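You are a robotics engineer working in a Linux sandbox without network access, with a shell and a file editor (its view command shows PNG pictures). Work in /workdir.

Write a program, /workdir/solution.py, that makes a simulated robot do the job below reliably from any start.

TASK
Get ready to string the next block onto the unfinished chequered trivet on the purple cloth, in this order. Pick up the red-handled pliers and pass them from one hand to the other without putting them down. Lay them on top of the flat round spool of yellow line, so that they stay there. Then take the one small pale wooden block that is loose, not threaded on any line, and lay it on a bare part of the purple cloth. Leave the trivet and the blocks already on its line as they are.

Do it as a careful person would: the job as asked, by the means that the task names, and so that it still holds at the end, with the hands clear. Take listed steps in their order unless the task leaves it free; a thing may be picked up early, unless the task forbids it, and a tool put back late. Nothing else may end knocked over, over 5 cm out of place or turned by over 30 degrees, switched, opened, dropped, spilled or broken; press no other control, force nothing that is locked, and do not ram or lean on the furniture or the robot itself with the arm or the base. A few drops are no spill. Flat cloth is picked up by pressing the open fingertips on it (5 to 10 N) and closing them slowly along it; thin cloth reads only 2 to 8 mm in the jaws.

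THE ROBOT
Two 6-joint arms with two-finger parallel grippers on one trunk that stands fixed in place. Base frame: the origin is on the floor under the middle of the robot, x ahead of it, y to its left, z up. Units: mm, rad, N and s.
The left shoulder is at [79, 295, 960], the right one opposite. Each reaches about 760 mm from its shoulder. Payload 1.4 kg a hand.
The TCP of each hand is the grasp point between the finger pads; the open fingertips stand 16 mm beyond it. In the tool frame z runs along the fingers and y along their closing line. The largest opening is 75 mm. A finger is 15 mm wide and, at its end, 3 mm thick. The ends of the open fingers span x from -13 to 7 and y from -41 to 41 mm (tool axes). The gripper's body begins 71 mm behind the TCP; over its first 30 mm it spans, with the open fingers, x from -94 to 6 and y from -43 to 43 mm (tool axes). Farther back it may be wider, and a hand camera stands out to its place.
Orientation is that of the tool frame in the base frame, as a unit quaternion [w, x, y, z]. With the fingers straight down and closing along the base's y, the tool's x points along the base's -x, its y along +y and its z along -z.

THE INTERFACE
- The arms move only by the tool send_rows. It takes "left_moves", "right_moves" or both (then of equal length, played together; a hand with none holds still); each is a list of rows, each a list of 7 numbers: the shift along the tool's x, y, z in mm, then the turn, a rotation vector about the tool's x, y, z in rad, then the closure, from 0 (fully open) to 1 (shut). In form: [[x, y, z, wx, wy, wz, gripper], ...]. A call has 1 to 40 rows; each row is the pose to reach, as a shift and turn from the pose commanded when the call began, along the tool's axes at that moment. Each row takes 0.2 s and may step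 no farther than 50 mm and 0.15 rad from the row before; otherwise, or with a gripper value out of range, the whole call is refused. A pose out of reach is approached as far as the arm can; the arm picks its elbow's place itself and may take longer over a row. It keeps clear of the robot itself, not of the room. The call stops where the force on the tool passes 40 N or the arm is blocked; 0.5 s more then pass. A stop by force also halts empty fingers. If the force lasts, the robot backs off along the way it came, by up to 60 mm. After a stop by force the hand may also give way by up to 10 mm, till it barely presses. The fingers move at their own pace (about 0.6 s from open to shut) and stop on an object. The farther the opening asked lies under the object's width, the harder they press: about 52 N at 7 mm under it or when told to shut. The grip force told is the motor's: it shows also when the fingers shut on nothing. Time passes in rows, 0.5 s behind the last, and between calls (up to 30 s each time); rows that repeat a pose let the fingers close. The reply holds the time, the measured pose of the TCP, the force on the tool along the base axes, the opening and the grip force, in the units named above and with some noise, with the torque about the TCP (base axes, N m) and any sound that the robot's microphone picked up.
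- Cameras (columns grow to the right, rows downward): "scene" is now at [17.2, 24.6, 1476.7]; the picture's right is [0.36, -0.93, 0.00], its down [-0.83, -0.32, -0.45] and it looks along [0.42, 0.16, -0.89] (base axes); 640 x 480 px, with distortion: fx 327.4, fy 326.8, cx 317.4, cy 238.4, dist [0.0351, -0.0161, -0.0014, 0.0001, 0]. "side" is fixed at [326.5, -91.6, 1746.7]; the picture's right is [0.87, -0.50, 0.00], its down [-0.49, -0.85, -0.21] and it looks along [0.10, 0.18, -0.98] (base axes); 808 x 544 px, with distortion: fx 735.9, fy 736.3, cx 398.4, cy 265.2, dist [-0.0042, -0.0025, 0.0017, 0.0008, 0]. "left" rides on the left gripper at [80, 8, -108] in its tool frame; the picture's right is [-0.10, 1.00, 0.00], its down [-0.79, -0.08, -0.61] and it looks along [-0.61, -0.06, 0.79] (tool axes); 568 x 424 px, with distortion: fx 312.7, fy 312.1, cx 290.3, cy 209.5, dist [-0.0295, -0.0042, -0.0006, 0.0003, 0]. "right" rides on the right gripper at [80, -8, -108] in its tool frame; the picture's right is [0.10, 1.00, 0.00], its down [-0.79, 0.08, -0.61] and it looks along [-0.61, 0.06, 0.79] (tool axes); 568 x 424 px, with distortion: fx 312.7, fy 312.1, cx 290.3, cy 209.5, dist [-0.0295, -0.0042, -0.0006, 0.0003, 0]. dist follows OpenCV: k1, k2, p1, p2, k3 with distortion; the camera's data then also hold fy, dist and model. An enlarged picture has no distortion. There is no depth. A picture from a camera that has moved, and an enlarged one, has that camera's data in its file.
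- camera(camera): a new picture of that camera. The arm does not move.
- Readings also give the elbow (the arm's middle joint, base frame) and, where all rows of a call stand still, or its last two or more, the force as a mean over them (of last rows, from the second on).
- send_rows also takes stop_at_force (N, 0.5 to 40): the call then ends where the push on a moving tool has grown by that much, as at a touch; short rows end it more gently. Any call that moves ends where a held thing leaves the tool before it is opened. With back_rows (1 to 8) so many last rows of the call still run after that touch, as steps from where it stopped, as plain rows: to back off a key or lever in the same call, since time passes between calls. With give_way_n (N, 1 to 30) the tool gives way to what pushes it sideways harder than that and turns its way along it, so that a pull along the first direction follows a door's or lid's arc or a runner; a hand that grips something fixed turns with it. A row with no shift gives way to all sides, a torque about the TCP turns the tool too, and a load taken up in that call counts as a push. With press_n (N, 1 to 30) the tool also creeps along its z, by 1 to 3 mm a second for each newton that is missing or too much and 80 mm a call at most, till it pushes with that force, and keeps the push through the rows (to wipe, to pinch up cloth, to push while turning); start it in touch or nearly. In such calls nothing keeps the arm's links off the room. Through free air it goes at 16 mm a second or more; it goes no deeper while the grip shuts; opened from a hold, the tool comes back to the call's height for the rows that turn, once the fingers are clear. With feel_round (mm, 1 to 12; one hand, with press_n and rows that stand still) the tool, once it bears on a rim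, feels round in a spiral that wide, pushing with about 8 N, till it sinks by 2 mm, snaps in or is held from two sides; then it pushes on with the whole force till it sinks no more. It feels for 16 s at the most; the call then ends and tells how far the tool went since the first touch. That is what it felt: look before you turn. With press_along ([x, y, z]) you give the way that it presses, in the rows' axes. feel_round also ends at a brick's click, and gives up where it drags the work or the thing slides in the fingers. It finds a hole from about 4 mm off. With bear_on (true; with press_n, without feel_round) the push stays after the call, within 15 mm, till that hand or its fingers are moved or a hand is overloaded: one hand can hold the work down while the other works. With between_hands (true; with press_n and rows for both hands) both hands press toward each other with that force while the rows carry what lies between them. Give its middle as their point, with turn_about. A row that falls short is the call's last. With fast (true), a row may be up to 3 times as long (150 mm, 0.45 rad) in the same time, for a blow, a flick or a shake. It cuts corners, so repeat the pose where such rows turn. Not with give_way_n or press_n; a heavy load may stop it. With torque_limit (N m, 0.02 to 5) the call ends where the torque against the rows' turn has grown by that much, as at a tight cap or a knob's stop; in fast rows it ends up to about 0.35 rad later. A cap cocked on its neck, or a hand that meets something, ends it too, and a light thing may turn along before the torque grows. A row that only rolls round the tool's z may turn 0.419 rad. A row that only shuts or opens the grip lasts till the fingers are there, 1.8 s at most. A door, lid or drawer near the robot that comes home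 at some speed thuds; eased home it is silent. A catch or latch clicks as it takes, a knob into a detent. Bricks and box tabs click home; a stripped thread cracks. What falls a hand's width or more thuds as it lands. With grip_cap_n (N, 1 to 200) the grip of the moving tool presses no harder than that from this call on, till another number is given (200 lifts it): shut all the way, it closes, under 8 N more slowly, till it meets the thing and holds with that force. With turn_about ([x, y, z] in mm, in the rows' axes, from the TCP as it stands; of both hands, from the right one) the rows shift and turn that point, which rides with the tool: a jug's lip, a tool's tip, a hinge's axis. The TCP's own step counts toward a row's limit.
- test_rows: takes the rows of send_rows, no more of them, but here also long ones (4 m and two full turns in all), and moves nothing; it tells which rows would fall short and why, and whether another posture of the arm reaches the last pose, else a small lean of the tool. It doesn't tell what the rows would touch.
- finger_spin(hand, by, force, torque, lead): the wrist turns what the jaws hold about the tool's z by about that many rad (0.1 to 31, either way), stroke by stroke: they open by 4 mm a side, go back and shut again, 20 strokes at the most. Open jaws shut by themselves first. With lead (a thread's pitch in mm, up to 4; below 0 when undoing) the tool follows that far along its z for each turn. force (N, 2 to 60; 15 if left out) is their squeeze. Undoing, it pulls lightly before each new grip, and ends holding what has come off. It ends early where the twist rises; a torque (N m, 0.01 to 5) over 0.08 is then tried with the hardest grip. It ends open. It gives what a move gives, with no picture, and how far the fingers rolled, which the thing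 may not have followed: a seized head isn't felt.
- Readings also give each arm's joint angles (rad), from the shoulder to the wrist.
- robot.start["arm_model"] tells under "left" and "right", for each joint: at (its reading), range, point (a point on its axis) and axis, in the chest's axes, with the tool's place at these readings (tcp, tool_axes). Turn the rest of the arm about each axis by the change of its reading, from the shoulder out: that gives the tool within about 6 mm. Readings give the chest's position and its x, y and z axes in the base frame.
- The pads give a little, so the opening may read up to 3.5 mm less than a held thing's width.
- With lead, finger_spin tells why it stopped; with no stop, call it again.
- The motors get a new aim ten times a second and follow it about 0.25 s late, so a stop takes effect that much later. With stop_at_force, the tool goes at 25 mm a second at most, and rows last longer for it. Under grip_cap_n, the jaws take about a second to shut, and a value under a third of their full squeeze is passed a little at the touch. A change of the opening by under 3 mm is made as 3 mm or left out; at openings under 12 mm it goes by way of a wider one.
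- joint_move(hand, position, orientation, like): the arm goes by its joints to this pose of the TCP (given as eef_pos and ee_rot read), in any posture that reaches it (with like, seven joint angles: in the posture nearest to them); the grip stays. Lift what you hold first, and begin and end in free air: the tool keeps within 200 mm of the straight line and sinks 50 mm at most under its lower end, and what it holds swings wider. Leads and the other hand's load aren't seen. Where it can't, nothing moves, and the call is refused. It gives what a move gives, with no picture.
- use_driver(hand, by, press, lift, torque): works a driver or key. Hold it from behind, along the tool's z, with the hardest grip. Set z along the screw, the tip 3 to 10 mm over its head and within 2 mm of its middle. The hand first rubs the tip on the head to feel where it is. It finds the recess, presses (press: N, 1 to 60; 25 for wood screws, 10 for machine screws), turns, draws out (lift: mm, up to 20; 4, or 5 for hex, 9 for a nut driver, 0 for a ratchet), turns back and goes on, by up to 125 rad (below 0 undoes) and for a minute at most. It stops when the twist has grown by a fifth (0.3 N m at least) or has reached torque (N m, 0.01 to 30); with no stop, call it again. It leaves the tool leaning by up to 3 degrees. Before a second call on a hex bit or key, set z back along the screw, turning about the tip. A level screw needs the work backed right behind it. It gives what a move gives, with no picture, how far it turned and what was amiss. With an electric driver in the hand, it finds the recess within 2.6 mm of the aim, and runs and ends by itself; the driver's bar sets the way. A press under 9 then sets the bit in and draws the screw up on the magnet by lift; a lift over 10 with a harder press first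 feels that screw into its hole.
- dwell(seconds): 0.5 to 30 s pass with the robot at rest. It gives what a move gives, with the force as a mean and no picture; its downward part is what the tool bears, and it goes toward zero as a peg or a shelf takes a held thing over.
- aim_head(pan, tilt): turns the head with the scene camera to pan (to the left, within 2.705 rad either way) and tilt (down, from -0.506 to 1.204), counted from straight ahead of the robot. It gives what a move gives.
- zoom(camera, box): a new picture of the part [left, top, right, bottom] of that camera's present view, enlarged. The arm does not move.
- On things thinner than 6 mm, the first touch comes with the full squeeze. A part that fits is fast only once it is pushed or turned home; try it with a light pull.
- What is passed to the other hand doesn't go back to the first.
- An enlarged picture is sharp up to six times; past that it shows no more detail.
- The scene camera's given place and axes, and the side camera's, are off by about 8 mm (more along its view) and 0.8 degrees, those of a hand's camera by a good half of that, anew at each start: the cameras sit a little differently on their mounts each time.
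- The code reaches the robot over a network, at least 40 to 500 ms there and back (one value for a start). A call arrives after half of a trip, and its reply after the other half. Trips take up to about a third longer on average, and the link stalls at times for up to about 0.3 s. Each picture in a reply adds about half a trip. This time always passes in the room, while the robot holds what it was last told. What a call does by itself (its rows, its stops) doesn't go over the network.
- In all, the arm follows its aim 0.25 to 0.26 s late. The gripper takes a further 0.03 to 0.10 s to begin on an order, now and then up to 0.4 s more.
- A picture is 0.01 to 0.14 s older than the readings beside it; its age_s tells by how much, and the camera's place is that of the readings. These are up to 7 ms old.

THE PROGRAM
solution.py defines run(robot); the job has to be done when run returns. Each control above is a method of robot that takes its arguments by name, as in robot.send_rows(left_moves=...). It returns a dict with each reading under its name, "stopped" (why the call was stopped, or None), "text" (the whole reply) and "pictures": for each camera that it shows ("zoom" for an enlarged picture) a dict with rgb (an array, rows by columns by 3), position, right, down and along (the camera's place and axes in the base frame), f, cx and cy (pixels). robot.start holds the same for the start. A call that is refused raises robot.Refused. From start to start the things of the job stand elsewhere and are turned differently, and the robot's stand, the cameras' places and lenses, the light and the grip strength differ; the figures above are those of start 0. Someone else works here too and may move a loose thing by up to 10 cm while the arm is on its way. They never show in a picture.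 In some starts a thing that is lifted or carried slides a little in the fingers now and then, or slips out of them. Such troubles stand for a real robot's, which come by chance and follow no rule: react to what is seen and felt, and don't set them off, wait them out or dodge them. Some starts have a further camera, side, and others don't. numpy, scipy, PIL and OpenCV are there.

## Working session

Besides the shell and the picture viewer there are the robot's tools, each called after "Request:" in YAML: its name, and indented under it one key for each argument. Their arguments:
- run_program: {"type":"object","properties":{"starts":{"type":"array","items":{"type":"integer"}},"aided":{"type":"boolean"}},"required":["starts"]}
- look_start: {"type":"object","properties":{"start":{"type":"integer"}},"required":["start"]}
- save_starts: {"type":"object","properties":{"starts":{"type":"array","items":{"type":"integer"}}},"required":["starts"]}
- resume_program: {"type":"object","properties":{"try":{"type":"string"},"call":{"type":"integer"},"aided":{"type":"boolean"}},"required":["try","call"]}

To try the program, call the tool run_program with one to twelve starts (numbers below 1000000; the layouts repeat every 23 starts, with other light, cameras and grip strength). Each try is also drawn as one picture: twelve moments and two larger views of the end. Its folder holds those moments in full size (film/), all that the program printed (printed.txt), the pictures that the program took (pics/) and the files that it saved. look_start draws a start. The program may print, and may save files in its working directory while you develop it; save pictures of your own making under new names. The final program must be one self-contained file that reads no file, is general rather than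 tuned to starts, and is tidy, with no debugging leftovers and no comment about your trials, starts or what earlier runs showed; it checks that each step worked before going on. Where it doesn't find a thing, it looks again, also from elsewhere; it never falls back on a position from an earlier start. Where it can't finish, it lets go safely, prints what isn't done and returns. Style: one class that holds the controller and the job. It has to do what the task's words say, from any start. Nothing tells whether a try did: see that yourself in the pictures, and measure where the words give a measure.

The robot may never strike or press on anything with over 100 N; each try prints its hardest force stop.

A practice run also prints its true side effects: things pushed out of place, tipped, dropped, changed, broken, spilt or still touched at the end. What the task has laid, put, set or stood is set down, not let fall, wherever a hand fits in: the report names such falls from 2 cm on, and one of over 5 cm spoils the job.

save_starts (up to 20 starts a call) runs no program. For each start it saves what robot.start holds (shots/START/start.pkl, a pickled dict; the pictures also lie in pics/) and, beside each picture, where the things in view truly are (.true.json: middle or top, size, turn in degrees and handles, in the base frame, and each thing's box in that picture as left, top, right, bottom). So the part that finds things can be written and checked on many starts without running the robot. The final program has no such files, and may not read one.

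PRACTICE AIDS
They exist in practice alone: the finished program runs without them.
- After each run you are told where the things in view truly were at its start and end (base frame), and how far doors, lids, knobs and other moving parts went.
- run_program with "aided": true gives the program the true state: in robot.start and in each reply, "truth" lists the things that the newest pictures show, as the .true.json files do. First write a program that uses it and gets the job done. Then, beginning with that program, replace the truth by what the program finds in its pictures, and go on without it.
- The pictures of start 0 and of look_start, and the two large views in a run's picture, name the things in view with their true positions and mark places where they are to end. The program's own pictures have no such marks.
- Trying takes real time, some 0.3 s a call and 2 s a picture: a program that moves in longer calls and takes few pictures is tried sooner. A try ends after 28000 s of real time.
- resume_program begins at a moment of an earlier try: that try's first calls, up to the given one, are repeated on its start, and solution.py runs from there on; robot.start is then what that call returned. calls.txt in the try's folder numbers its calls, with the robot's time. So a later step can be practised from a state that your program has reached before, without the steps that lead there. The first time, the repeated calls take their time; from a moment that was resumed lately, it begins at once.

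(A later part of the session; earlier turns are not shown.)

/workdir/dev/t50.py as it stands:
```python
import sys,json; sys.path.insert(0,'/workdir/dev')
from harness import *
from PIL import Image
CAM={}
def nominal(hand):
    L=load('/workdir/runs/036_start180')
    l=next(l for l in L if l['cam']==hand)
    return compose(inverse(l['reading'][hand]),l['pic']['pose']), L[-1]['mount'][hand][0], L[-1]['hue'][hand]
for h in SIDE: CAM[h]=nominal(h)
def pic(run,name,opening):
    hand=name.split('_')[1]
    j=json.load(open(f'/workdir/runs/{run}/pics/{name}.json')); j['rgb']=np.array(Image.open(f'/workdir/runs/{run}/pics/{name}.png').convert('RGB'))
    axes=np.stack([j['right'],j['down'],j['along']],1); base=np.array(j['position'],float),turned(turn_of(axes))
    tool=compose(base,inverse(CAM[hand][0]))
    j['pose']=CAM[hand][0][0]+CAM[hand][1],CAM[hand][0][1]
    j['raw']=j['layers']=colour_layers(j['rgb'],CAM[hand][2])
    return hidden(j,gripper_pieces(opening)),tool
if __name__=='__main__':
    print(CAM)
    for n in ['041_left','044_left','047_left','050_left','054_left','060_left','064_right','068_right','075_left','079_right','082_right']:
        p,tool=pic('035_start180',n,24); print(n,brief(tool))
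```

Request:
run_program:
  starts: [189,190,191,192,193,194,195,196,197,198,199,200]

```text
start 189: the program ran to its end; ended at 376 s after 125 calls; force stops 0; side effects: none; picture: runs/040_start189/film.png
truly, at the start (base frame, mm): pliers middle [228.0, 334.0, 768.0], turned -47.0 degrees; line spool middle [602.0, 40.0, 771.0], turned 57.0 degrees; pale wooden block middle [709.0, 131.0, 764.0], turned 30.0 degrees; microfibre cloth middle [491.0, 216.0, 761.0], its own corners [[456.0, 336.0, 762.0], [381.0, 153.0, 762.0], [527.0, 93.0, 762.0], [601.0, 282.0, 762.0]], 100% lying open; threading needle middle [447.0, 34.0, 761.0], turned -35.0 degrees; block pair middle [442.0, 241.0, 767.0], turned to -1.5 degrees (shut 0.0, open 16.0); block pair middle [434.0, 216.0, 767.0], turned to -0.1 degrees (shut 0.0, open 16.0); working line middle [424.0, 116.0, 762.0]; block pair middle [449.0, 265.0, 767.0], turned to 0.0 degrees (shut 0.0, open 16.0); block pair middle [427.0, 191.0, 767.0], turned to -0.1 degrees (shut 0.0, open 16.0); block pair middle [457.0, 290.0, 767.0], turned to 0.1 degrees (shut 0.0, open 16.0); block pair middle [466.0, 233.0, 766.0], turned to -0.8 degrees (shut 0.0, open 16.0); block pair middle [459.0, 208.0, 766.0], turned to -0.1 degrees (shut 0.0, open 16.0); block pair middle [474.0, 258.0, 766.0], turned to 0.0 degrees (shut 0.0, open 16.0); inner strung block middle [452.0, 186.0, 766.0], turned -17.0 degrees; block pair middle [481.0, 283.0, 766.0], turned to 0.1 degrees (shut 0.0, open 16.0)
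truly, at the end (base frame, mm): pliers middle [594.0, 46.0, 790.0], turned 23.0 degrees; line spool middle [604.0, 41.0, 771.0], turned 58.0 degrees; pale wooden block middle [510.0, 129.0, 767.0], turned 4.0 degrees; microfibre cloth middle [492.0, 216.0, 761.0], its own corners [[456.0, 336.0, 762.0], [382.0, 152.0, 762.0], [528.0, 94.0, 762.0], [601.0, 282.0, 762.0]], 100% lying open; rubber stamp middle [682.0, -307.0, 797.0], turned -135.0 degrees; block pair middle [457.0, 290.0, 767.0], turned to 0.1 degrees (shut 0.0, open 16.0); block pair middle [449.0, 265.0, 767.0], turned to 0.1 degrees (shut 0.0, open 16.0); block pair middle [442.0, 241.0, 767.0], turned to -1.5 degrees (shut 0.0, open 16.0)
truly, parts that move: block pair turns from 0 (shut) to 16 (open) degrees: -1.5 at the start, -1.5 to -1.5 on the way, -1.5 at the end; block pair turns from 0 (shut) to 16 (open) degrees: -0.1 at the start, -0.1 to -0.1 on the way, -0.1 at the end; block pair turns from 0 (shut) to 16 (open) degrees: 0 at the start, 0 to 0.1 on the way, 0.1 at the end; block pair turns from 0 (shut) to 16 (open) degrees: -0.1 at the start, -0.1 to -0 on the way, -0 at the end; block pair turns from 0 (shut) to 16 (open) degrees: 0.1 at the start, 0.1 to 0.1 on the way, 0.1 at the end; block pair turns from 0 (shut) to 16 (open) degrees: -0.8 at the start, -0.8 to -0.8 on the way, -0.8 at the end; block pair turns from 0 (shut) to 16 (open) degrees: -0.1 at the start, -0.1 to -0 on the way, -0 at the end; block pair turns from 0 (shut) to 16 (open) degrees: 0 at the start, 0 to 0 on the way, 0 at the end

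start 190: the program ran to its end; ended at 381 s after 116 calls; force stops 0; side effects: none; picture: runs/040_start190/film.png
truly, at the start (base frame, mm): pliers middle [369.0, 412.0, 768.0], turned 160.0 degrees; line spool middle [537.0, -39.0, 771.0], turned 101.0 degrees; pale wooden block middle [643.0, 47.0, 764.0], turned -141.0 degrees; microfibre cloth middle [491.0, 216.0, 761.0], its own corners [[456.0, 336.0, 762.0], [381.0, 153.0, 762.0], [527.0, 93.0, 762.0], [601.0, 282.0, 762.0]], 100% lying open; threading needle middle [447.0, 34.0, 761.0], turned -35.0 degrees; block pair middle [427.0, 191.0, 767.0], turned to -0.1 degrees (shut 0.0, open 16.0); working line middle [424.0, 116.0, 762.0]; outer strung block middle [446.0, 160.0, 766.0], turned -3.0 degrees; block pair middle [434.0, 216.0, 767.0], turned to -0.1 degrees (shut 0.0, open 16.0); inner strung block middle [452.0, 186.0, 766.0], turned -17.0 degrees; spool line middle [534.0, -99.0, 764.0]; block pair middle [442.0, 241.0, 767.0], turned to -1.5 degrees (shut 0.0, open 16.0); block pair middle [459.0, 208.0, 766.0], turned to -0.1 degrees (shut 0.0, open 16.0); block pair middle [476.0, 176.0, 766.0], turned to -0.1 degrees (shut 0.0, open 16.0); block pair middle [466.0, 233.0, 766.0], turned to -0.8 degrees (shut 0.0, open 16.0); block pair middle [449.0, 265.0, 767.0], turned to 0.0 degrees (shut 0.0, open 16.0)
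truly, at the end (base frame, mm): pliers middle [528.0, -29.0, 790.0], turned 10.0 degrees; line spool middle [538.0, -38.0, 771.0], turned 102.0 degrees; pale wooden block middle [506.0, 126.0, 767.0], turned -123.0 degrees; microfibre cloth middle [493.0, 215.0, 761.0], its own corners [[456.0, 336.0, 762.0], [388.0, 150.0, 762.0], [531.0, 94.0, 762.0], [601.0, 282.0, 762.0]], 100% lying open; spool line middle [536.0, -99.0, 764.0]; rubber stamp middle [682.0, -307.0, 797.0], turned -135.0 degrees
truly, parts that move: block pair turns from 0 (shut) to 16 (open) degrees: -0.1 at the start, -0.1 to -0.1 on the way, -0.1 at the end; block pair turns from 0 (shut) to 16 (open) degrees: -0.1 at the start, -0.1 to -0.1 on the way, -0.1 at the end; block pair turns from 0 (shut) to 16 (open) degrees: -1.5 at the start, -1.5 to -1.5 on the way, -1.5 at the end; block pair turns from 0 (shut) to 16 (open) degrees: -0.1 at the start, -0.1 to -0.1 on the way, -0.1 at the end; block pair turns from 0 (shut) to 16 (open) degrees: -0.1 at the start, -0.1 to -0.1 on the way, -0.1 at the end; block pair turns from 0 (shut) to 16 (open) degrees: -0.8 at the start, -0.8 to -0.8 on the way, -0.8 at the end; block pair turns from 0 (shut) to 16 (open) degrees: 0 at the start, 0 to 0 on the way, 0 at the end; block pair turns from 0 (shut) to 16 (open) degrees: -0.1 at the start, -0.1 to -0 on the way, -0 at the end

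start 191: the program ran to its end; ended at 377 s after 121 calls; force stops 0; side effects: none; picture: runs/040_start191/film.png
truly, at the start (base frame, mm): pliers middle [228.0, 317.0, 768.0], turned -46.0 degrees; line spool middle [557.0, -103.0, 771.0], turned 35.0 degrees; pale wooden block middle [709.0, -11.0, 764.0], turned 85.0 degrees; microfibre cloth middle [562.0, 216.0, 761.0], its own corners [[527.0, 336.0, 762.0], [452.0, 153.0, 762.0], [598.0, 93.0, 762.0], [672.0, 282.0, 762.0]], 100% lying open; spool line middle [500.0, -124.0, 763.0]; block pair middle [497.0, 191.0, 767.0], turned to -0.1 degrees (shut 0.0, open 16.0); block pair middle [505.0, 216.0, 767.0], turned to -0.1 degrees (shut 0.0, open 16.0); block pair middle [512.0, 241.0, 767.0], turned to -1.5 degrees (shut 0.0, open 16.0); outer strung block middle [517.0, 160.0, 766.0], turned -3.0 degrees; inner strung block middle [523.0, 186.0, 766.0], turned -17.0 degrees; working line middle [495.0, 116.0, 762.0]; block pair middle [520.0, 265.0, 767.0], turned to 0.0 degrees (shut 0.0, open 16.0); block pair middle [530.0, 208.0, 766.0], turned to -0.1 degrees (shut 0.0, open 16.0); block pair middle [537.0, 233.0, 766.0], turned to -0.8 degrees (shut 0.0, open 16.0); block pair middle [527.0, 290.0, 767.0], turned to 0.1 degrees (shut 0.0, open 16.0); block pair middle [545.0, 258.0, 766.0], turned to 0.0 degrees (shut 0.0, open 16.0)
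truly, at the end (base frame, mm): pliers middle [550.0, -92.0, 790.0], turned 9.0 degrees; line spool middle [558.0, -102.0, 771.0], turned 35.0 degrees; pale wooden block middle [579.0, 125.0, 767.0], turned 88.0 degrees; microfibre cloth middle [563.0, 215.0, 761.0], its own corners [[527.0, 336.0, 762.0], [456.0, 151.0, 762.0], [601.0, 93.0, 762.0], [672.0, 282.0, 762.0]], 100% lying open; spool line middle [501.0, -124.0, 763.0]
truly, parts that move: block pair turns from 0 (shut) to 16 (open) degrees: -0.1 at the start, -0.1 to -0 on the way, -0 at the end; block pair turns from 0 (shut) to 16 (open) degrees: -0.1 at the start, -0.1 to -0 on the way, -0 at the end; block pair turns from 0 (shut) to 16 (open) degrees: -1.5 at the start, -1.5 to -1.5 on the way, -1.5 at the end; block pair turns from 0 (shut) to 16 (open) degrees: 0 at the start, 0 to 0.1 on the way, 0.1 at the end; block pair turns from 0 (shut) to 16 (open) degrees: -0.1 at the start, -0.1 to -0.1 on the way, -0.1 at the end; block pair turns from 0 (shut) to 16 (open) degrees: -0.8 at the start, -0.8 to -0.8 on the way, -0.8 at the end; block pair turns from 0 (shut) to 16 (open) degrees: 0.1 at the start, 0.1 to 0.1 on the way, 0.1 at the end; block pair turns from 0 (shut) to 16 (open) degrees: 0 at the start, 0 to 0 on the way, 0 at the end

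start 192: the program ran to its end; ended at 645 s after 198 calls; force stops 0; side effects: none; picture: runs/040_start192/film.png
truly, at the start (base frame, mm): pliers middle [322.0, 296.0, 768.0], turned -93.0 degrees; line spool middle [618.0, -54.0, 771.0], turned 124.0 degrees; pale wooden block middle [711.0, -13.0, 764.0], turned -103.0 degrees; microfibre cloth middle [562.0, 216.0, 761.0], its own corners [[527.0, 336.0, 762.0], [452.0, 153.0, 762.0], [598.0, 93.0, 762.0], [672.0, 282.0, 762.0]], 100% lying open; working line middle [495.0, 116.0, 762.0]; block pair middle [497.0, 191.0, 767.0], turned to -0.1 degrees (shut 0.0, open 16.0); threading needle middle [518.0, 34.0, 761.0], turned -35.0 degrees; outer strung block middle [517.0, 160.0, 766.0], turned -3.0 degrees; block pair middle [505.0, 216.0, 767.0], turned to -0.1 degrees (shut 0.0, open 16.0); inner strung block middle [523.0, 186.0, 766.0], turned -17.0 degrees; block pair middle [512.0, 241.0, 767.0], turned to -1.5 degrees (shut 0.0, open 16.0); block pair middle [530.0, 208.0, 766.0], turned to -0.1 degrees (shut 0.0, open 16.0); spool line middle [639.0, -111.0, 764.0]; block pair middle [547.0, 176.0, 766.0], turned to -0.1 degrees (shut 0.0, open 16.0); block pair middle [520.0, 265.0, 767.0], turned to 0.0 degrees (shut 0.0, open 16.0); block pair middle [537.0, 233.0, 766.0], turned to -0.8 degrees (shut 0.0, open 16.0)
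truly, at the end (base frame, mm): pliers middle [610.0, -52.0, 790.0], turned 19.0 degrees; line spool middle [619.0, -53.0, 771.0], turned 123.0 degrees; pale wooden block middle [582.0, 125.0, 767.0], turned -99.0 degrees; microfibre cloth middle [562.0, 216.0, 761.0], its own corners [[527.0, 336.0, 762.0], [452.0, 153.0, 762.0], [597.0, 93.0, 762.0], [672.0, 281.0, 762.0]], 100% lying open
truly, parts that move: block pair turns from 0 (shut) to 16 (open) degrees: -0.1 at the start, -0.1 to -0 on the way, -0.1 at the end; block pair turns from 0 (shut) to 16 (open) degrees: -0.1 at the start, -0.1 to -0 on the way, -0 at the end; block pair turns from 0 (shut) to 16 (open) degrees: -1.5 at the start, -1.5 to -1.5 on the way, -1.5 at the end; block pair turns from 0 (shut) to 16 (open) degrees: -0.1 at the start, -0.1 to -0 on the way, -0 at the end; block pair turns from 0 (shut) to 16 (open) degrees: -0.1 at the start, -0.1 to -0 on the way, -0.1 at the end; block pair turns from 0 (shut) to 16 (open) degrees: 0 at the start, 0 to 0.1 on the way, 0.1 at the end; block pair turns from 0 (shut) to 16 (open) degrees: -0.8 at the start, -0.8 to -0.8 on the way, -0.8 at the end; block pair turns from 0 (shut) to 16 (open) degrees: -0.1 at the start, -0.1 to -0 on the way, -0.1 at the end

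start 193: the program ran to its end; ended at 315 s after 99 calls; force stops 0; side effects: none; picture: runs/040_start193/film.png
truly, at the start (base frame, mm): pliers middle [261.0, 399.0, 768.0], turned -40.0 degrees; line spool middle [462.0, -32.0, 771.0], turned 138.0 degrees; pale wooden block middle [648.0, 144.0, 764.0], turned 165.0 degrees; microfibre cloth middle [456.0, 251.0, 761.0], its own corners [[421.0, 372.0, 762.0], [345.0, 188.0, 762.0], [491.0, 129.0, 762.0], [566.0, 317.0, 762.0]], 100% lying open; block pair middle [399.0, 251.0, 767.0], turned to -0.1 degrees (shut 0.0, open 16.0); block pair middle [391.0, 227.0, 767.0], turned to -0.1 degrees (shut 0.0, open 16.0); block pair middle [406.0, 276.0, 767.0], turned to -1.5 degrees (shut 0.0, open 16.0); block pair middle [414.0, 301.0, 767.0], turned to 0.0 degrees (shut 0.0, open 16.0); block pair middle [423.0, 244.0, 766.0], turned to -0.1 degrees (shut 0.0, open 16.0); inner strung block middle [417.0, 221.0, 766.0], turned -17.0 degrees; block pair middle [431.0, 268.0, 766.0], turned to -0.8 degrees (shut 0.0, open 16.0); outer strung block middle [410.0, 196.0, 766.0], turned -3.0 degrees; block pair middle [421.0, 325.0, 767.0], turned to 0.1 degrees (shut 0.0, open 16.0); block pair middle [438.0, 293.0, 766.0], turned to 0.0 degrees (shut 0.0, open 16.0); block pair middle [448.0, 236.0, 766.0], turned to -0.1 degrees (shut 0.0, open 16.0); block pair middle [441.0, 212.0, 766.0], turned to -0.1 degrees (shut 0.0, open 16.0)
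truly, at the end (base frame, mm): pliers middle [456.0, -20.0, 790.0], turned -1.0 degrees; line spool middle [462.0, -32.0, 771.0], turned 138.0 degrees; pale wooden block middle [475.0, 159.0, 767.0], turned 169.0 degrees; microfibre cloth middle [458.0, 249.0, 761.0], its own corners [[420.0, 369.0, 762.0], [352.0, 183.0, 762.0], [497.0, 128.0, 762.0], [565.0, 317.0, 762.0]], 100% lying open; spool line middle [497.0, -83.0, 764.0]; block pair middle [421.0, 323.0, 767.0], turned to 0.0 degrees (shut 0.0, open 16.0); rubber stamp middle [647.0, -272.0, 797.0], turned -135.0 degrees; block pair middle [414.0, 298.0, 767.0], turned to 0.0 degrees (shut 0.0, open 16.0); block pair middle [407.0, 273.0, 767.0], turned to -1.5 degrees (shut 0.0, open 16.0); block pair middle [446.0, 316.0, 766.0], turned to 0.0 degrees (shut 0.0, open 16.0); block pair middle [439.0, 291.0, 766.0], turned to 0.0 degrees (shut 0.0, open 16.0); block pair middle [400.0, 249.0, 767.0], turned to -0.0 degrees (shut 0.0, open 16.0); block pair middle [432.0, 266.0, 766.0], turned to -0.8 degrees (shut 0.0, open 16.0)
truly, parts that move: block pair turns from 0 (shut) to 16 (open) degrees: -0.1 at the start, -0.1 to -0.1 on the way, -0.1 at the end; block pair turns from 0 (shut) to 16 (open) degrees: -0.1 at the start, -0.1 to -0.1 on the way, -0.1 at the end; block pair turns from 0 (shut) to 16 (open) degrees: -1.5 at the start, -1.5 to -1.5 on the way, -1.5 at the end; block pair turns from 0 (shut) to 16 (open) degrees: 0 at the start, 0 to 0 on the way, 0 at the end; block pair turns from 0 (shut) to 16 (open) degrees: -0.1 at the start, -0.1 to -0.1 on the way, -0.1 at the end; block pair turns from 0 (shut) to 16 (open) degrees: -0.8 at the start, -0.8 to -0.8 on the way, -0.8 at the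 end; block pair turns from 0 (shut) to 16 (open) degrees: 0.1 at the start, 0.1 to 0.1 on the way, 0.1 at the end; block pair turns from 0 (shut) to 16 (open) degrees: 0 at the start, 0 to 0 on the way, 0 at the end

start 194: the program ran to its end; ended at 377 s after 119 calls; force stops 0; side effects: none; picture: runs/040_start194/film.png
truly, at the start (base frame, mm): pliers middle [271.0, 441.0, 768.0], turned -113.0 degrees; line spool middle [451.0, -52.0, 771.0], turned 62.0 degrees; pale wooden block middle [600.0, 71.0, 764.0], turned 149.0 degrees; microfibre cloth middle [456.0, 251.0, 761.0], its own corners [[421.0, 372.0, 762.0], [345.0, 188.0, 762.0], [491.0, 129.0, 762.0], [566.0, 317.0, 762.0]], 100% lying open; block pair middle [391.0, 227.0, 767.0], turned to -0.1 degrees (shut 0.0, open 16.0); outer strung block middle [410.0, 196.0, 766.0], turned -3.0 degrees; working line middle [389.0, 152.0, 762.0]; inner strung block middle [417.0, 221.0, 766.0], turned -17.0 degrees; block pair middle [399.0, 251.0, 767.0], turned to -0.1 degrees (shut 0.0, open 16.0); block pair middle [423.0, 244.0, 766.0], turned to -0.1 degrees (shut 0.0, open 16.0); block pair middle [441.0, 212.0, 766.0], turned to -0.1 degrees (shut 0.0, open 16.0); block pair middle [406.0, 276.0, 767.0], turned to -1.5 degrees (shut 0.0, open 16.0); block pair middle [448.0, 236.0, 766.0], turned to -0.1 degrees (shut 0.0, open 16.0); block pair middle [431.0, 268.0, 766.0], turned to -0.8 degrees (shut 0.0, open 16.0); block pair middle [465.0, 204.0, 766.0], turned to -0.1 degrees (shut 0.0, open 16.0); unfinished trivet middle [456.0, 261.0, 766.0], turned -107.0 degrees
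truly, at the end (base frame, mm): pliers middle [455.0, -59.0, 790.0], turned 139.0 degrees; line spool middle [452.0, -52.0, 771.0], turned 62.0 degrees; pale wooden block middle [473.0, 160.0, 767.0], turned 150.0 degrees; microfibre cloth middle [456.0, 251.0, 761.0], its own corners [[421.0, 372.0, 762.0], [345.0, 188.0, 762.0], [491.0, 129.0, 762.0], [566.0, 316.0, 762.0]], 100% lying open; spool line middle [411.0, -97.0, 763.0]; block pair middle [421.0, 325.0, 767.0], turned to 0.1 degrees (shut 0.0, open 16.0); block pair middle [414.0, 301.0, 767.0], turned to 0.1 degrees (shut 0.0, open 16.0); block pair middle [406.0, 276.0, 767.0], turned to -1.5 degrees (shut 0.0, open 16.0); rubber stamp middle [647.0, -272.0, 797.0], turned -135.0 degrees; block pair middle [446.0, 318.0, 766.0], turned to 0.1 degrees (shut 0.0, open 16.0); block pair middle [399.0, 251.0, 767.0], turned to -0.0 degrees (shut 0.0, open 16.0); block pair middle [438.0, 293.0, 766.0], turned to 0.0 degrees (shut 0.0, open 16.0); block pair middle [391.0, 227.0, 767.0], turned to -0.1 degrees (shut 0.0, open 16.0); block pair middle [431.0, 268.0, 766.0], turned to -0.8 degrees (shut 0.0, open 16.0); block pair middle [471.0, 310.0, 766.0], turned to 0.1 degrees (shut 0.0, open 16.0); block pair middle [423.0, 244.0, 766.0], turned to -0.0 degrees (shut 0.0, open 16.0)
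truly, parts that move: block pair turns from 0 (shut) to 16 (open) degrees: -0.1 at the start, -0.1 to -0.1 on the way, -0.1 at the end; block pair turns from 0 (shut) to 16 (open) degrees: -0.1 at the start, -0.1 to -0.1 on the way, -0.1 at the end; block pair turns from 0 (shut) to 16 (open) degrees: -0.1 at the start, -0.1 to -0 on the way, -0 at the end; block pair turns from 0 (shut) to 16 (open) degrees: -0.1 at the start, -0.1 to -0.1 on the way, -0.1 at the end; block pair turns from 0 (shut) to 16 (open) degrees: -1.5 at the start, -1.5 to -1.5 on the way, -1.5 at the end; block pair turns from 0 (shut) to 16 (open) degrees: -0.1 at the start, -0.1 to -0 on the way, -0 at the end; block pair turns from 0 (shut) to 16 (open) degrees: -0.8 at the start, -0.8 to -0.8 on the way, -0.8 at the end; block pair turns from 0 (shut) to 16 (open) degrees: -0.1 at the start, -0.1 to -0.1 on the way, -0.1 at the end

start 195: the program ran to its end; ended at 388 s after 120 calls; force stops 0; side effects: none; picture: runs/040_start195/film.png
truly, at the start (base frame, mm): pliers middle [250.0, 446.0, 768.0], turned -75.0 degrees; line spool middle [498.0, -86.0, 771.0], turned 109.0 degrees; pale wooden block middle [561.0, 46.0, 764.0], turned 63.0 degrees; microfibre cloth middle [491.0, 216.0, 761.0], its own corners [[456.0, 336.0, 762.0], [381.0, 153.0, 762.0], [527.0, 93.0, 762.0], [601.0, 282.0, 762.0]], 100% lying open; block pair middle [427.0, 191.0, 767.0], turned to -0.1 degrees (shut 0.0, open 16.0); block pair middle [434.0, 216.0, 767.0], turned to -0.1 degrees (shut 0.0, open 16.0); block pair middle [442.0, 241.0, 767.0], turned to -1.5 degrees (shut 0.0, open 16.0); threading needle middle [447.0, 34.0, 761.0], turned -35.0 degrees; inner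 strung block middle [452.0, 186.0, 766.0], turned -17.0 degrees; block pair middle [449.0, 265.0, 767.0], turned to 0.0 degrees (shut 0.0, open 16.0); outer strung block middle [446.0, 160.0, 766.0], turned -3.0 degrees; block pair middle [459.0, 208.0, 766.0], turned to -0.1 degrees (shut 0.0, open 16.0); block pair middle [466.0, 233.0, 766.0], turned to -0.8 degrees (shut 0.0, open 16.0); working line middle [424.0, 116.0, 762.0]; block pair middle [457.0, 290.0, 767.0], turned to 0.1 degrees (shut 0.0, open 16.0); spool line middle [504.0, -147.0, 764.0]
truly, at the end (base frame, mm): pliers middle [490.0, -77.0, 790.0], turned -11.0 degrees; line spool middle [498.0, -86.0, 771.0], turned 109.0 degrees; pale wooden block middle [501.0, 126.0, 767.0], turned 47.0 degrees; microfibre cloth middle [491.0, 215.0, 761.0], its own corners [[457.0, 336.0, 762.0], [380.0, 153.0, 762.0], [525.0, 93.0, 762.0], [601.0, 280.0, 762.0]], 100% lying open; spool line middle [504.0, -147.0, 764.0]; block pair middle [457.0, 290.0, 767.0], turned to 0.1 degrees (shut 0.0, open 16.0); rubber stamp middle [682.0, -308.0, 797.0], turned -135.0 degrees; block pair middle [449.0, 265.0, 767.0], turned to 0.1 degrees (shut 0.0, open 16.0)
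truly, parts that move: block pair turns from 0 (shut) to 16 (open) degrees: -0.1 at the start, -0.1 to -0.1 on the way, -0.1 at the end; block pair turns from 0 (shut) to 16 (open) degrees: -0.1 at the start, -0.1 to -0.1 on the way, -0.1 at the end; block pair turns from 0 (shut) to 16 (open) degrees: -1.5 at the start, -1.5 to -1.5 on the way, -1.5 at the end; block pair turns from 0 (shut) to 16 (open) degrees: 0 at the start, 0 to 0.1 on the way, 0.1 at the end; block pair turns from 0 (shut) to 16 (open) degrees: -0.1 at the start, -0.1 to -0 on the way, -0 at the end; block pair turns from 0 (shut) to 16 (open) degrees: -0.8 at the start, -0.8 to -0.8 on the way, -0.8 at the end; block pair turns from 0 (shut) to 16 (open) degrees: 0.1 at the start, 0.1 to 0.1 on the way, 0.1 at the end; block pair turns from 0 (shut) to 16 (open) degrees: -0.1 at the start, -0.1 to -0 on the way, -0 at the end

start 196: the program ran to its end; ended at 335 s after 115 calls; force stops 0; side effects: none; picture: runs/040_start196/film.png
truly, at the start (base frame, mm): pliers middle [271.0, 432.0, 768.0], turned -25.0 degrees; line spool middle [566.0, -11.0, 771.0], turned -78.0 degrees; pale wooden block middle [676.0, 28.0, 764.0], turned 15.0 degrees; microfibre cloth middle [491.0, 216.0, 761.0], its own corners [[456.0, 336.0, 762.0], [381.0, 153.0, 762.0], [527.0, 93.0, 762.0], [601.0, 282.0, 762.0]], 100% lying open; block pair middle [427.0, 191.0, 767.0], turned to -0.1 degrees (shut 0.0, open 16.0); block pair middle [434.0, 216.0, 767.0], turned to -0.1 degrees (shut 0.0, open 16.0); block pair middle [442.0, 241.0, 767.0], turned to -1.5 degrees (shut 0.0, open 16.0); block pair middle [449.0, 265.0, 767.0], turned to 0.0 degrees (shut 0.0, open 16.0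); inner strung block middle [452.0, 186.0, 766.0], turned -17.0 degrees; block pair middle [459.0, 208.0, 766.0], turned to -0.1 degrees (shut 0.0, open 16.0); outer strung block middle [446.0, 160.0, 766.0], turned -3.0 degrees; block pair middle [466.0, 233.0, 766.0], turned to -0.8 degrees (shut 0.0, open 16.0); block pair middle [457.0, 290.0, 767.0], turned to 0.1 degrees (shut 0.0, open 16.0); working line middle [424.0, 116.0, 762.0]; block pair middle [474.0, 258.0, 766.0], turned to 0.0 degrees (shut 0.0, open 16.0); block pair middle [476.0, 176.0, 766.0], turned to -0.1 degrees (shut 0.0, open 16.0)
truly, at the end (base frame, mm): pliers middle [554.0, -4.0, 790.0], turned 9.0 degrees; line spool middle [567.0, -11.0, 771.0], turned -79.0 degrees; pale wooden block middle [505.0, 125.0, 767.0], turned 50.0 degrees; microfibre cloth middle [492.0, 215.0, 761.0], its own corners [[456.0, 336.0, 762.0], [384.0, 152.0, 762.0], [528.0, 93.0, 762.0], [601.0, 281.0, 762.0]], 100% lying open; rubber stamp middle [682.0, -307.0, 797.0], turned -135.0 degrees
truly, parts that move: block pair turns from 0 (shut) to 16 (open) degrees: -0.1 at the start, -0.1 to -0 on the way, -0 at the end; block pair turns from 0 (shut) to 16 (open) degrees: -0.1 at the start, -0.1 to -0 on the way, -0 at the end; block pair turns from 0 (shut) to 16 (open) degrees: -1.5 at the start, -1.5 to -1.5 on the way, -1.5 at the end; block pair turns from 0 (shut) to 16 (open) degrees: 0 at the start, 0 to 0.1 on the way, 0.1 at the end; block pair turns from 0 (shut) to 16 (open) degrees: -0.1 at the start, -0.1 to -0 on the way, -0 at the end; block pair turns from 0 (shut) to 16 (open) degrees: -0.8 at the start, -0.8 to -0.8 on the way, -0.8 at the end; block pair turns from 0 (shut)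 to 16 (open) degrees: 0.1 at the start, 0.1 to 0.1 on the way, 0.1 at the end; block pair turns from 0 (shut) to 16 (open) degrees: 0 at the start, 0 to 0 on the way, 0 at the end

start 197: the program ran to its end; ended at 391 s after 142 calls; force stops 0; side effects: none; picture: runs/040_start197/film.png
truly, at the start (base frame, mm): pliers middle [262.0, 303.0, 768.0], turned -165.0 degrees; line spool middle [506.0, -79.0, 771.0], turned -57.0 degrees; pale wooden block middle [662.0, 0.0, 764.0], turned -81.0 degrees; microfibre cloth middle [491.0, 216.0, 761.0], its own corners [[456.0, 336.0, 762.0], [381.0, 153.0, 762.0], [527.0, 93.0, 762.0], [601.0, 282.0, 762.0]], 100% lying open; block pair middle [427.0, 191.0, 767.0], turned to -0.1 degrees (shut 0.0, open 16.0); block pair middle [434.0, 216.0, 767.0], turned to -0.1 degrees (shut 0.0, open 16.0); outer strung block middle [446.0, 160.0, 766.0], turned -3.0 degrees; block pair middle [442.0, 241.0, 767.0], turned to -1.5 degrees (shut 0.0, open 16.0); inner strung block middle [452.0, 186.0, 766.0], turned -17.0 degrees; working line middle [424.0, 116.0, 762.0]; block pair middle [459.0, 208.0, 766.0], turned to -0.1 degrees (shut 0.0, open 16.0); block pair middle [449.0, 265.0, 767.0], turned to 0.0 degrees (shut 0.0, open 16.0); block pair middle [466.0, 233.0, 766.0], turned to -0.8 degrees (shut 0.0, open 16.0); block pair middle [476.0, 176.0, 766.0], turned to -0.1 degrees (shut 0.0, open 16.0); block pair middle [484.0, 201.0, 766.0], turned to -0.1 degrees (shut 0.0, open 16.0); block pair middle [474.0, 258.0, 766.0], turned to 0.0 degrees (shut 0.0, open 16.0)
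truly, at the end (base frame, mm): pliers middle [500.0, -73.0, 790.0], turned 10.0 degrees; line spool middle [507.0, -79.0, 771.0], turned -56.0 degrees; pale wooden block middle [506.0, 127.0, 767.0], turned -61.0 degrees; microfibre cloth middle [491.0, 216.0, 761.0], its own corners [[456.0, 336.0, 762.0], [381.0, 153.0, 762.0], [527.0, 93.0, 762.0], [601.0, 282.0, 762.0]], 100% lying open; spool line middle [486.0, -22.0, 764.0]; rubber stamp middle [682.0, -308.0, 797.0], turned -135.0 degrees
truly, parts that move: block pair turns from 0 (shut) to 16 (open) degrees: -0.1 at the start, -0.1 to -0 on the way, -0 at the end; block pair turns from 0 (shut) to 16 (open) degrees: -0.1 at the start, -0.1 to -0.1 on the way, -0.1 at the end; block pair turns from 0 (shut) to 16 (open) degrees: -1.5 at the start, -1.5 to -1.5 on the way, -1.5 at the end; block pair turns from 0 (shut) to 16 (open) degrees: -0.1 at the start, -0.1 to -0 on the way, -0 at the end; block pair turns from 0 (shut) to 16 (open) degrees: 0 at the start, 0 to 0 on the way, 0 at the end; block pair turns from 0 (shut) to 16 (open) degrees: -0.8 at the start, -0.8 to -0.8 on the way, -0.8 at the end; block pair turns from 0 (shut) to 16 (open) degrees: -0.1 at the start, -0.1 to -0 on the way, -0 at the end; block pair turns from 0 (shut) to 16 (open) degrees: -0.1 at the start, -0.1 to -0 on the way, -0 at the end

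start 198: the program ran to its end; ended at 302 s after 102 calls; force stops 0; side effects: none; picture: runs/040_start198/film.png
truly, at the start (base frame, mm): pliers middle [168.0, 451.0, 768.0], turned -97.0 degrees; line spool middle [407.0, -93.0, 771.0], turned -125.0 degrees; pale wooden block middle [551.0, 161.0, 764.0], turned -34.0 degrees; microfibre cloth middle [420.0, 216.0, 761.0], its own corners [[386.0, 336.0, 762.0], [310.0, 153.0, 762.0], [456.0, 93.0, 762.0], [530.0, 282.0, 762.0]], 100% lying open; spool line middle [453.0, -53.0, 764.0]; threading needle middle [377.0, 34.0, 761.0], turned -35.0 degrees; working line middle [353.0, 116.0, 762.0]; outer strung block middle [375.0, 160.0, 766.0], turned -3.0 degrees; dark wooden block middle [587.0, -118.0, 768.0], turned -16.0 degrees; block pair middle [405.0, 176.0, 766.0], turned to -0.1 degrees (shut 0.0, open 16.0); line tail middle [476.0, 141.0, 764.0]; block pair middle [430.0, 169.0, 766.0], turned to -0.1 degrees (shut 0.0, open 16.0); inner strung block middle [381.0, 186.0, 766.0], turned -17.0 degrees; block pair middle [356.0, 191.0, 767.0], turned to -0.1 degrees (shut 0.0, open 16.0); block pair middle [455.0, 161.0, 767.0], turned to -0.1 degrees (shut 0.0, open 16.0); dark wooden block middle [610.0, -111.0, 768.0], turned -48.0 degrees
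truly, at the end (base frame, mm): pliers middle [406.0, -80.0, 790.0], turned -40.0 degrees; line spool middle [407.0, -93.0, 771.0], turned -126.0 degrees; pale wooden block middle [431.0, 127.0, 767.0], turned -30.0 degrees; microfibre cloth middle [421.0, 216.0, 761.0], its own corners [[386.0, 336.0, 762.0], [310.0, 153.0, 762.0], [456.0, 93.0, 762.0], [530.0, 282.0, 762.0]], 100% lying open; rubber stamp middle [612.0, -307.0, 797.0], turned -135.0 degrees; block pair middle [386.0, 290.0, 767.0], turned to 0.1 degrees (shut 0.0, open 16.0); block pair middle [378.0, 265.0, 767.0], turned to 0.1 degrees (shut 0.0, open 16.0); spool line middle [453.0, -53.0, 764.0]; block pair middle [371.0, 241.0, 767.0], turned to -1.5 degrees (shut 0.0, open 16.0); block pair middle [410.0, 283.0, 766.0], turned to 0.1 degrees (shut 0.0, open 16.0); block pair middle [403.0, 258.0, 766.0], turned to 0.1 degrees (shut 0.0, open 16.0); block pair middle [363.0, 216.0, 767.0], turned to -0.0 degrees (shut 0.0, open 16.0); block pair middle [396.0, 233.0, 766.0], turned to -0.8 degrees (shut 0.0, open 16.0); block pair middle [435.0, 275.0, 766.0], turned to 0.1 degrees (shut 0.0, open 16.0); dark wooden block middle [587.0, -118.0, 768.0], turned -16.0 degrees; block pair middle [356.0, 191.0, 767.0], turned to -0.0 degrees (shut 0.0, open 16.0)
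truly, parts that move: block pair turns from 0 (shut) to 16 (open) degrees: -0.1 at the start, -0.1 to -0 on the way, -0 at the end; block pair turns from 0 (shut) to 16 (open) degrees: -0.1 at the start, -0.1 to -0 on the way, -0 at the end; block pair turns from 0 (shut) to 16 (open) degrees: -0.1 at the start, -0.1 to -0 on the way, -0 at the end; block pair turns from 0 (shut) to 16 (open) degrees: -0.1 at the start, -0.1 to -0.1 on the way, -0.1 at the end; block pair turns from 0 (shut) to 16 (open) degrees: 0.1 at the start, 0.1 to 0.1 on the way, 0.1 at the end; block pair turns from 0 (shut) to 16 (open) degrees: 0 at the start, 0 to 0.1 on the way, 0.1 at the end; block pair turns from 0 (shut) to 16 (open) degrees: 0.1 at the start, 0.1 to 0.1 on the way, 0.1 at the end; block pair turns from 0 (shut) to 16 (open) degrees: -1.5 at the start, -1.5 to -1.5 on the way, -1.5 at the end

start 199: the program ran to its end; ended at 294 s after 98 calls; force stops 0; side effects: none; picture: runs/040_start199/film.png
truly, at the start (base frame, mm): pliers middle [593.0, 298.0, 768.0], turned -18.0 degrees; line spool middle [498.0, -179.0, 771.0], turned 96.0 degrees; pale wooden block middle [618.0, -202.0, 764.0], turned 94.0 degrees; microfibre cloth middle [550.0, 55.0, 761.0], its own corners [[610.0, 165.0, 762.0], [427.0, 89.0, 762.0], [489.0, -57.0, 762.0], [674.0, 24.0, 762.0]], 100% lying open; dark wooden block middle [432.0, -299.0, 768.0], turned -61.0 degrees; dark wooden block middle [460.0, -311.0, 776.0], turned -21.0 degrees; dark wooden block middle [443.0, -328.0, 776.0], turned 4.0 degrees; dark wooden block middle [453.0, -309.0, 768.0], turned -93.0 degrees; spool line middle [489.0, -239.0, 764.0]; dark wooden block middle [435.0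, -334.0, 768.0], turned -100.0 degrees; dark wooden block middle [468.0, -308.0, 768.0], turned -96.0 degrees; green dish middle [450.0, -335.0, 772.0], turned 180.0 degrees; dark wooden block middle [450.0, -338.0, 768.0], turned -96.0 degrees; dark wooden block middle [456.0, -345.0, 776.0], turned -14.0 degrees; threading needle middle [390.0, -42.0, 761.0], turned -80.0 degrees; dark wooden block middle [439.0, -363.0, 776.0], turned -30.0 degrees
truly, at the end (base frame, mm): pliers middle [489.0, -172.0, 790.0], turned 1.0 degrees; line spool middle [498.0, -179.0, 771.0], turned 96.0 degrees; pale wooden block middle [491.0, -17.0, 767.0], turned 90.0 degrees; microfibre cloth middle [550.0, 55.0, 761.0], its own corners [[610.0, 165.0, 762.0], [428.0, 88.0, 762.0], [489.0, -56.0, 762.0], [674.0, 24.0, 762.0]], 100% lying open; rubber stamp middle [315.0, -450.0, 797.0], turned 180.0 degrees; dark wooden block middle [439.0, -363.0, 776.0], turned -30.0 degrees; dark wooden block middle [432.0, -362.0, 768.0], turned -99.0 degrees; dark wooden block middle [443.0, -328.0, 776.0], turned 4.0 degrees; dark wooden block middle [435.0, -334.0, 768.0], turned -100.0 degrees; dark wooden block middle [432.0, -299.0, 768.0], turned -61.0 degrees; dark wooden block middle [456.0, -345.0, 776.0], turned -14.0 degrees; dark wooden block middle [446.0, -367.0, 768.0], turned -98.0 degrees; dark wooden block middle [450.0, -338.0, 768.0], turned -96.0 degrees; green dish middle [450.0, -335.0, 772.0], turned 180.0 degrees; dark wooden block middle [460.0, -311.0, 776.0], turned -21.0 degrees; dark wooden block middle [453.0, -309.0, 768.0], turned -93.0 degrees
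truly, parts that move: block pair turns from 0 (shut) to 16 (open) degrees: 0.1 at the start, 0.1 to 0.1 on the way, 0.1 at the end; block pair turns from 0 (shut) to 16 (open) degrees: 0 at the start, 0 to 0 on the way, 0 at the end; block pair turns from 0 (shut) to 16 (open) degrees: 0.1 at the start, 0.1 to 0.1 on the way, 0.1 at the end; block pair turns from 0 (shut) to 16 (open) degrees: 0 at the start, 0 to 0 on the way, 0 at the end; block pair turns from 0 (shut) to 16 (open) degrees: -1.5 at the start, -1.5 to -1.5 on the way, -1.5 at the end; block pair turns from 0 (shut) to 16 (open) degrees: 0.1 at the start, 0.1 to 0.1 on the way, 0.1 at the end; block pair turns from 0 (shut) to 16 (open) degrees: -0.8 at the start, -0.8 to -0.8 on the way, -0.8 at the end; block pair turns from 0 (shut) to 16 (open) degrees: 0 at the start, 0 to 0 on the way, 0 at the end

start 200: the program ran to its end; ended at 319 s after 98 calls; force stops 0; side effects: none; picture: runs/040_start200/film.png
truly, at the start (base frame, mm): pliers middle [310.0, 410.0, 768.0], turned 150.0 degrees; line spool middle [502.0, -62.0, 771.0], turned 21.0 degrees; pale wooden block middle [617.0, 16.0, 764.0], turned -38.0 degrees; microfibre cloth middle [491.0, 216.0, 761.0], its own corners [[456.0, 336.0, 762.0], [381.0, 153.0, 762.0], [527.0, 93.0, 762.0], [601.0, 282.0, 762.0]], 100% lying open; block pair middle [427.0, 191.0, 767.0], turned to -0.1 degrees (shut 0.0, open 16.0); block pair middle [434.0, 216.0, 767.0], turned to -0.1 degrees (shut 0.0, open 16.0); outer strung block middle [446.0, 160.0, 766.0], turned -3.0 degrees; block pair middle [442.0, 241.0, 767.0], turned to -1.5 degrees (shut 0.0, open 16.0); inner strung block middle [452.0, 186.0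, 766.0], turned -17.0 degrees; block pair middle [459.0, 208.0, 766.0], turned to -0.1 degrees (shut 0.0, open 16.0); working line middle [424.0, 116.0, 762.0]; block pair middle [449.0, 265.0, 767.0], turned to 0.0 degrees (shut 0.0, open 16.0); block pair middle [466.0, 233.0, 766.0], turned to -0.8 degrees (shut 0.0, open 16.0); block pair middle [476.0, 176.0, 766.0], turned to -0.1 degrees (shut 0.0, open 16.0); block pair middle [484.0, 201.0, 766.0], turned to -0.1 degrees (shut 0.0, open 16.0); block pair middle [474.0, 258.0, 766.0], turned to 0.0 degrees (shut 0.0, open 16.0)
truly, at the end (base frame, mm): pliers middle [499.0, -53.0, 790.0], turned 10.0 degrees; line spool middle [505.0, -61.0, 771.0], turned 20.0 degrees; pale wooden block middle [503.0, 128.0, 767.0], turned -39.0 degrees; microfibre cloth middle [492.0, 216.0, 761.0], its own corners [[456.0, 336.0, 762.0], [384.0, 151.0, 762.0], [529.0, 94.0, 762.0], [601.0, 282.0, 762.0]], 100% lying open; spool line middle [445.0, -67.0, 764.0]; rubber stamp middle [682.0, -307.0, 797.0], turned -135.0 degrees
truly, parts that move: block pair turns from 0 (shut) to 16 (open) degrees: -0.1 at the start, -0.1 to -0.1 on the way, -0.1 at the end; block pair turns from 0 (shut) to 16 (open) degrees: -0.1 at the start, -0.1 to -0 on the way, -0 at the end; block pair turns from 0 (shut) to 16 (open) degrees: -1.5 at the start, -1.5 to -1.5 on the way, -1.5 at the end; block pair turns from 0 (shut) to 16 (open) degrees: -0.1 at the start, -0.1 to -0 on the way, -0 at the end; block pair turns from 0 (shut) to 16 (open) degrees: 0 at the start, 0 to 0.1 on the way, 0.1 at the end; block pair turns from 0 (shut) to 16 (open) degrees: -0.8 at the start, -0.8 to -0.8 on the way, -0.8 at the end; block pair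 turns from 0 (shut) to 16 (open) degrees: -0.1 at the start, -0.1 to -0 on the way, -0 at the end; block pair turns from 0 (shut) to 16 (open) degrees: -0.1 at the start, -0.1 to -0 on the way, -0 at the end
```

```bash
cd /workdir; for d in runs/040_*; do echo "== $d"; cat $d/printed.txt; ls $d/pics/*.png | sed -E 's/.*_([a-z]+)\.png/\1/' | cut -c1 | tr -d '\n'; echo; done
```

```text
== runs/040_start189
lrsslrszzzzllllllllllllllllrrrrrrrrrrszzzzllllllllllszzzz
== runs/040_start190
lrsslrszzzzlllllllllllrrrrrrrrrrszzzzllllllllllszzzz
== runs/040_start191
lrsslrszzzzlllllllllrrrrrrrrrrszzzzlllllllllllllllszzzz
== runs/040_start192
lrsslrszzzzlllllllllllllllszzzzlllllszzzzlllllszzzzllllllrrrrrrrrrrszzzzllllllllllszzzz
== runs/040_start193
lrsslrszzzzllllllrrrrrrrrrrszzzzllllllllllszzzz
== runs/040_start194
lrsslrszzzzllllszzzzllllllrrrrrrrrrrszzzzllllllllllszzzz
== runs/040_start195
lrsslrszzzzllllszzzzllllllrrrrrrrrrrszzzzrrrrrrrrrrszzzz
== runs/040_start196
lrsslrszzzzlllllllllllrrrrrrrrrrszzzzllllllllllszzzz
== runs/040_start197
lrsslrszzzzllllszzzzllllllrrrrrrrrrrrrrrrszzzzlllllrrrrrrrrrrszzzz
== runs/040_start198
lrsslrszzzzllllllrrrrrrrrrrszzzzllllllllllszzzz
== runs/040_start199
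lrsslrszzzzllllllrrrrrrrrrrszzzzrrrrrrrrrrszzzz
== runs/040_start200
lrsslrszzzzllllllrrrrrrrrrrszzzzllllllllllszzzz
```

View /workdir/runs/040_start192/film.png

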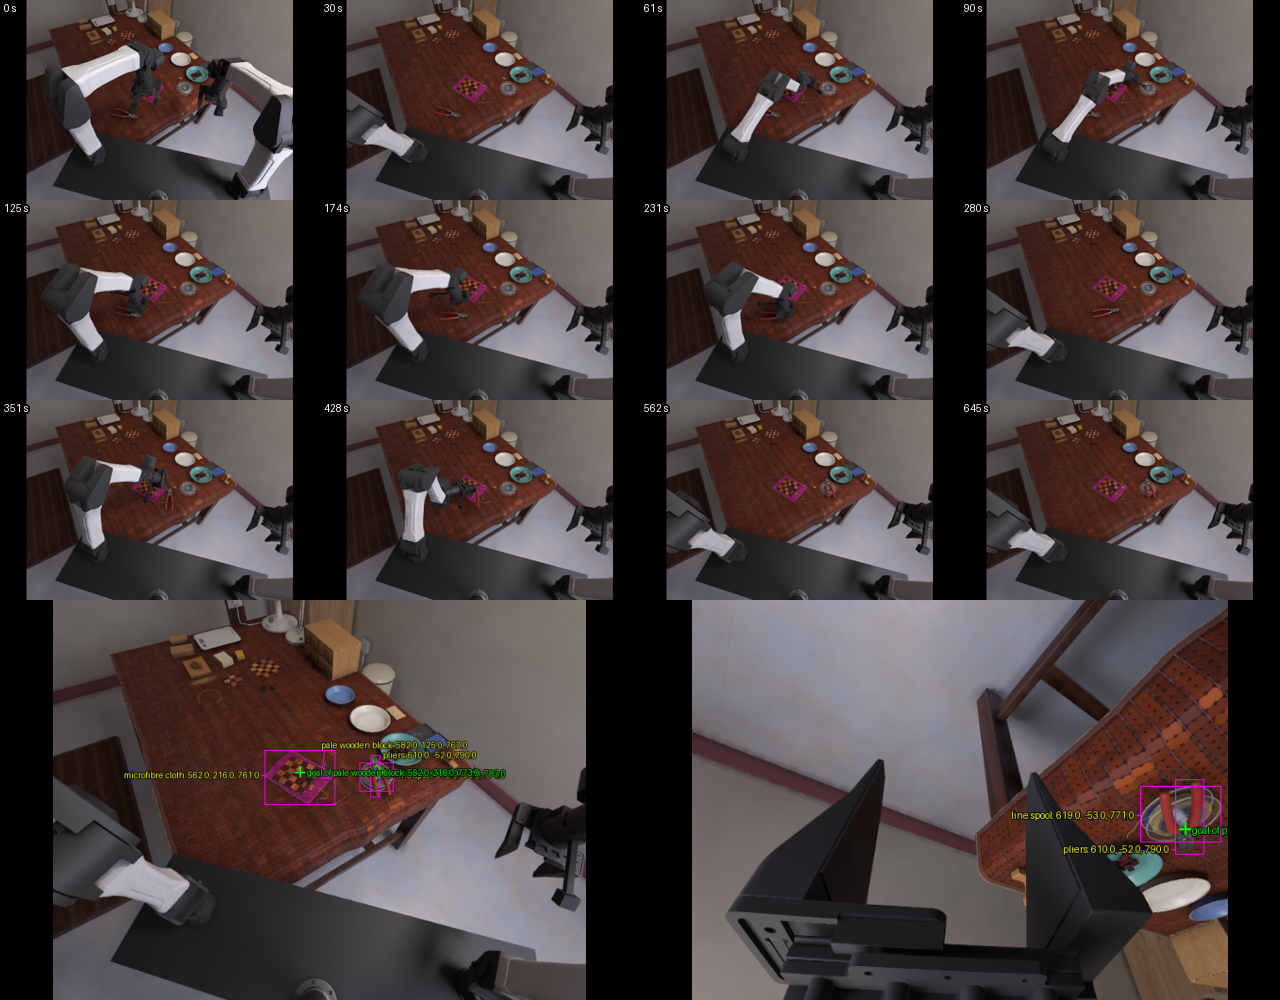

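```bash
cd /workdir && cat dev/t52.py | head -40; head -5 runs/040_start192/calls.txt; python3 dev/t52.py 040_start192 0 | head -100
```

```text
import sys,glob,os; sys.path.insert(0,'/workdir/dev')
from t50 import *
run=sys.argv[1]; lo=int(sys.argv[2]) if len(sys.argv)>2 else 0
for f in sorted(glob.glob(f'/workdir/runs/{run}/pics/*.png')):
    n=os.path.basename(f)[:-4]
    if int(n[:3])<lo: continue
    if n.endswith(('left','right')):
        p,tool=pic(run,n,24); print(n,brief(tool).split(' x[')[0])
    elif n.endswith('scene'): print(n)
1 0.2 s camera
2 1.0 s camera
3 10.7 s send_rows
4 15.6 s send_rows
5 17.0 s aim_head
000_left [306.6 134.5 994.9] z(47,0)
000_right [ 362.1 -157.3  939.3] z(72,1)
000_scene
001_left [306.7 134.7 994.9] z(47,0)
002_right [ 362.2 -157.5  939.3] z(72,1)
008_scene
019_left [674.    6.6 835.5] z(-26,51)
021_left [700.9 -15.1 804.4] z(-24,60)
024_left [712.1 -20.6 786.9] z(-24,60)
026_left [721.2 -25.5 770.2] z(-22,61)
034_left [637.   39.5 828.5] z(-22,62)
037_left [659.1  24.3 834.1] z(-19,44)
039_left [663.3  17.2 805.9] z(-21,44)
042_left [674.5  12.7 790.5] z(-22,44)
044_left [681.2  11.  769.3] z(-21,45)
051_left [601.5  47.4 813.3] z(-21,47)
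058_left [342.9 243.7 844.3] z(-85,4)
060_left [328.6 252.9 812.9] z(-100,5)
063_left [331.8 249.9 791.9] z(-100,5)
066_left [331.  249.4 776.4] z(-99,5)
070_left [333.8 252.5 835.9] z(-98,5)
078_scene
088_left [334.  210.4 843.8] z(-66,6)
090_left [332.  207.  811.1] z(-74,4)
093_left [337.5 203.4 791.9] z(-63,5)
095_left [336.8 202.5 776.8] z(-59,5)
099_left [337.3 203.3 837.4] z(-57,6)
107_scene
116_left [387.8 143.1 845.4] z(-54,6)
119_left [388.  141.6 815.2] z(-46,7)
121_left [388.9 141.1 791.9] z(-47,7)
123_left [389.9 140.7 776.6] z(-55,7)
127_left [392.9 141.6 836.1] z(-53,8)
133_scene
142_left [531.6  63.2 843.6] z(9,25)
144_left [540.5  63.6 817.8] z(14,24)
146_left [545.7  63.1 796.8] z(15,24)
148_left [549.   64.9 779. ] z(16,24)
153_left [541.9  60.9 840.8] z(15,25)
158_left [480.2 147.4 870.1] z(-48,81)
161_right [440.2  17.7 882.3] z(85,86)
164_right [410.4  75.8 893.1] z(83,87)
166_right [404.3 101.7 904.3] z(82,88)
168_right [400.  125.9 905. ] z(82,89)
173_right [407.7  56.5 898.8] z(81,88)
180_right [569.4 -69.4 868.9] z(18,29)
182_right [574.4 -61.2 851.5] z(14,33)
184_right [581.3 -59.6 831.7] z(13,33)
187_right [584.3 -57.3 811.1] z(13,33)
193_right [566.9 -62.1 869. ] z(13,32)
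197_scene
205_left [587.3  52.7 848.5] z(-8,32)
207_left [598.3  40.5 817.3] z(-7,33)
210_left [603.6  41.  794.5] z(-6,33)
212_left [607.3  41.1 778.2] z(-7,33)
215_left [593.9  45.  832.2] z(-7,33)
217_left [553.3 125.3 848.2] z(-5,32)
219_left [564.  128.4 822.4] z(-5,32)
221_left [570.4 128.6 799.4] z(-6,33)
223_left [581.1 124.9 779.8] z(-6,34)
230_left [561.5 128.2 846.8] z(-6,33)
234_scene
```

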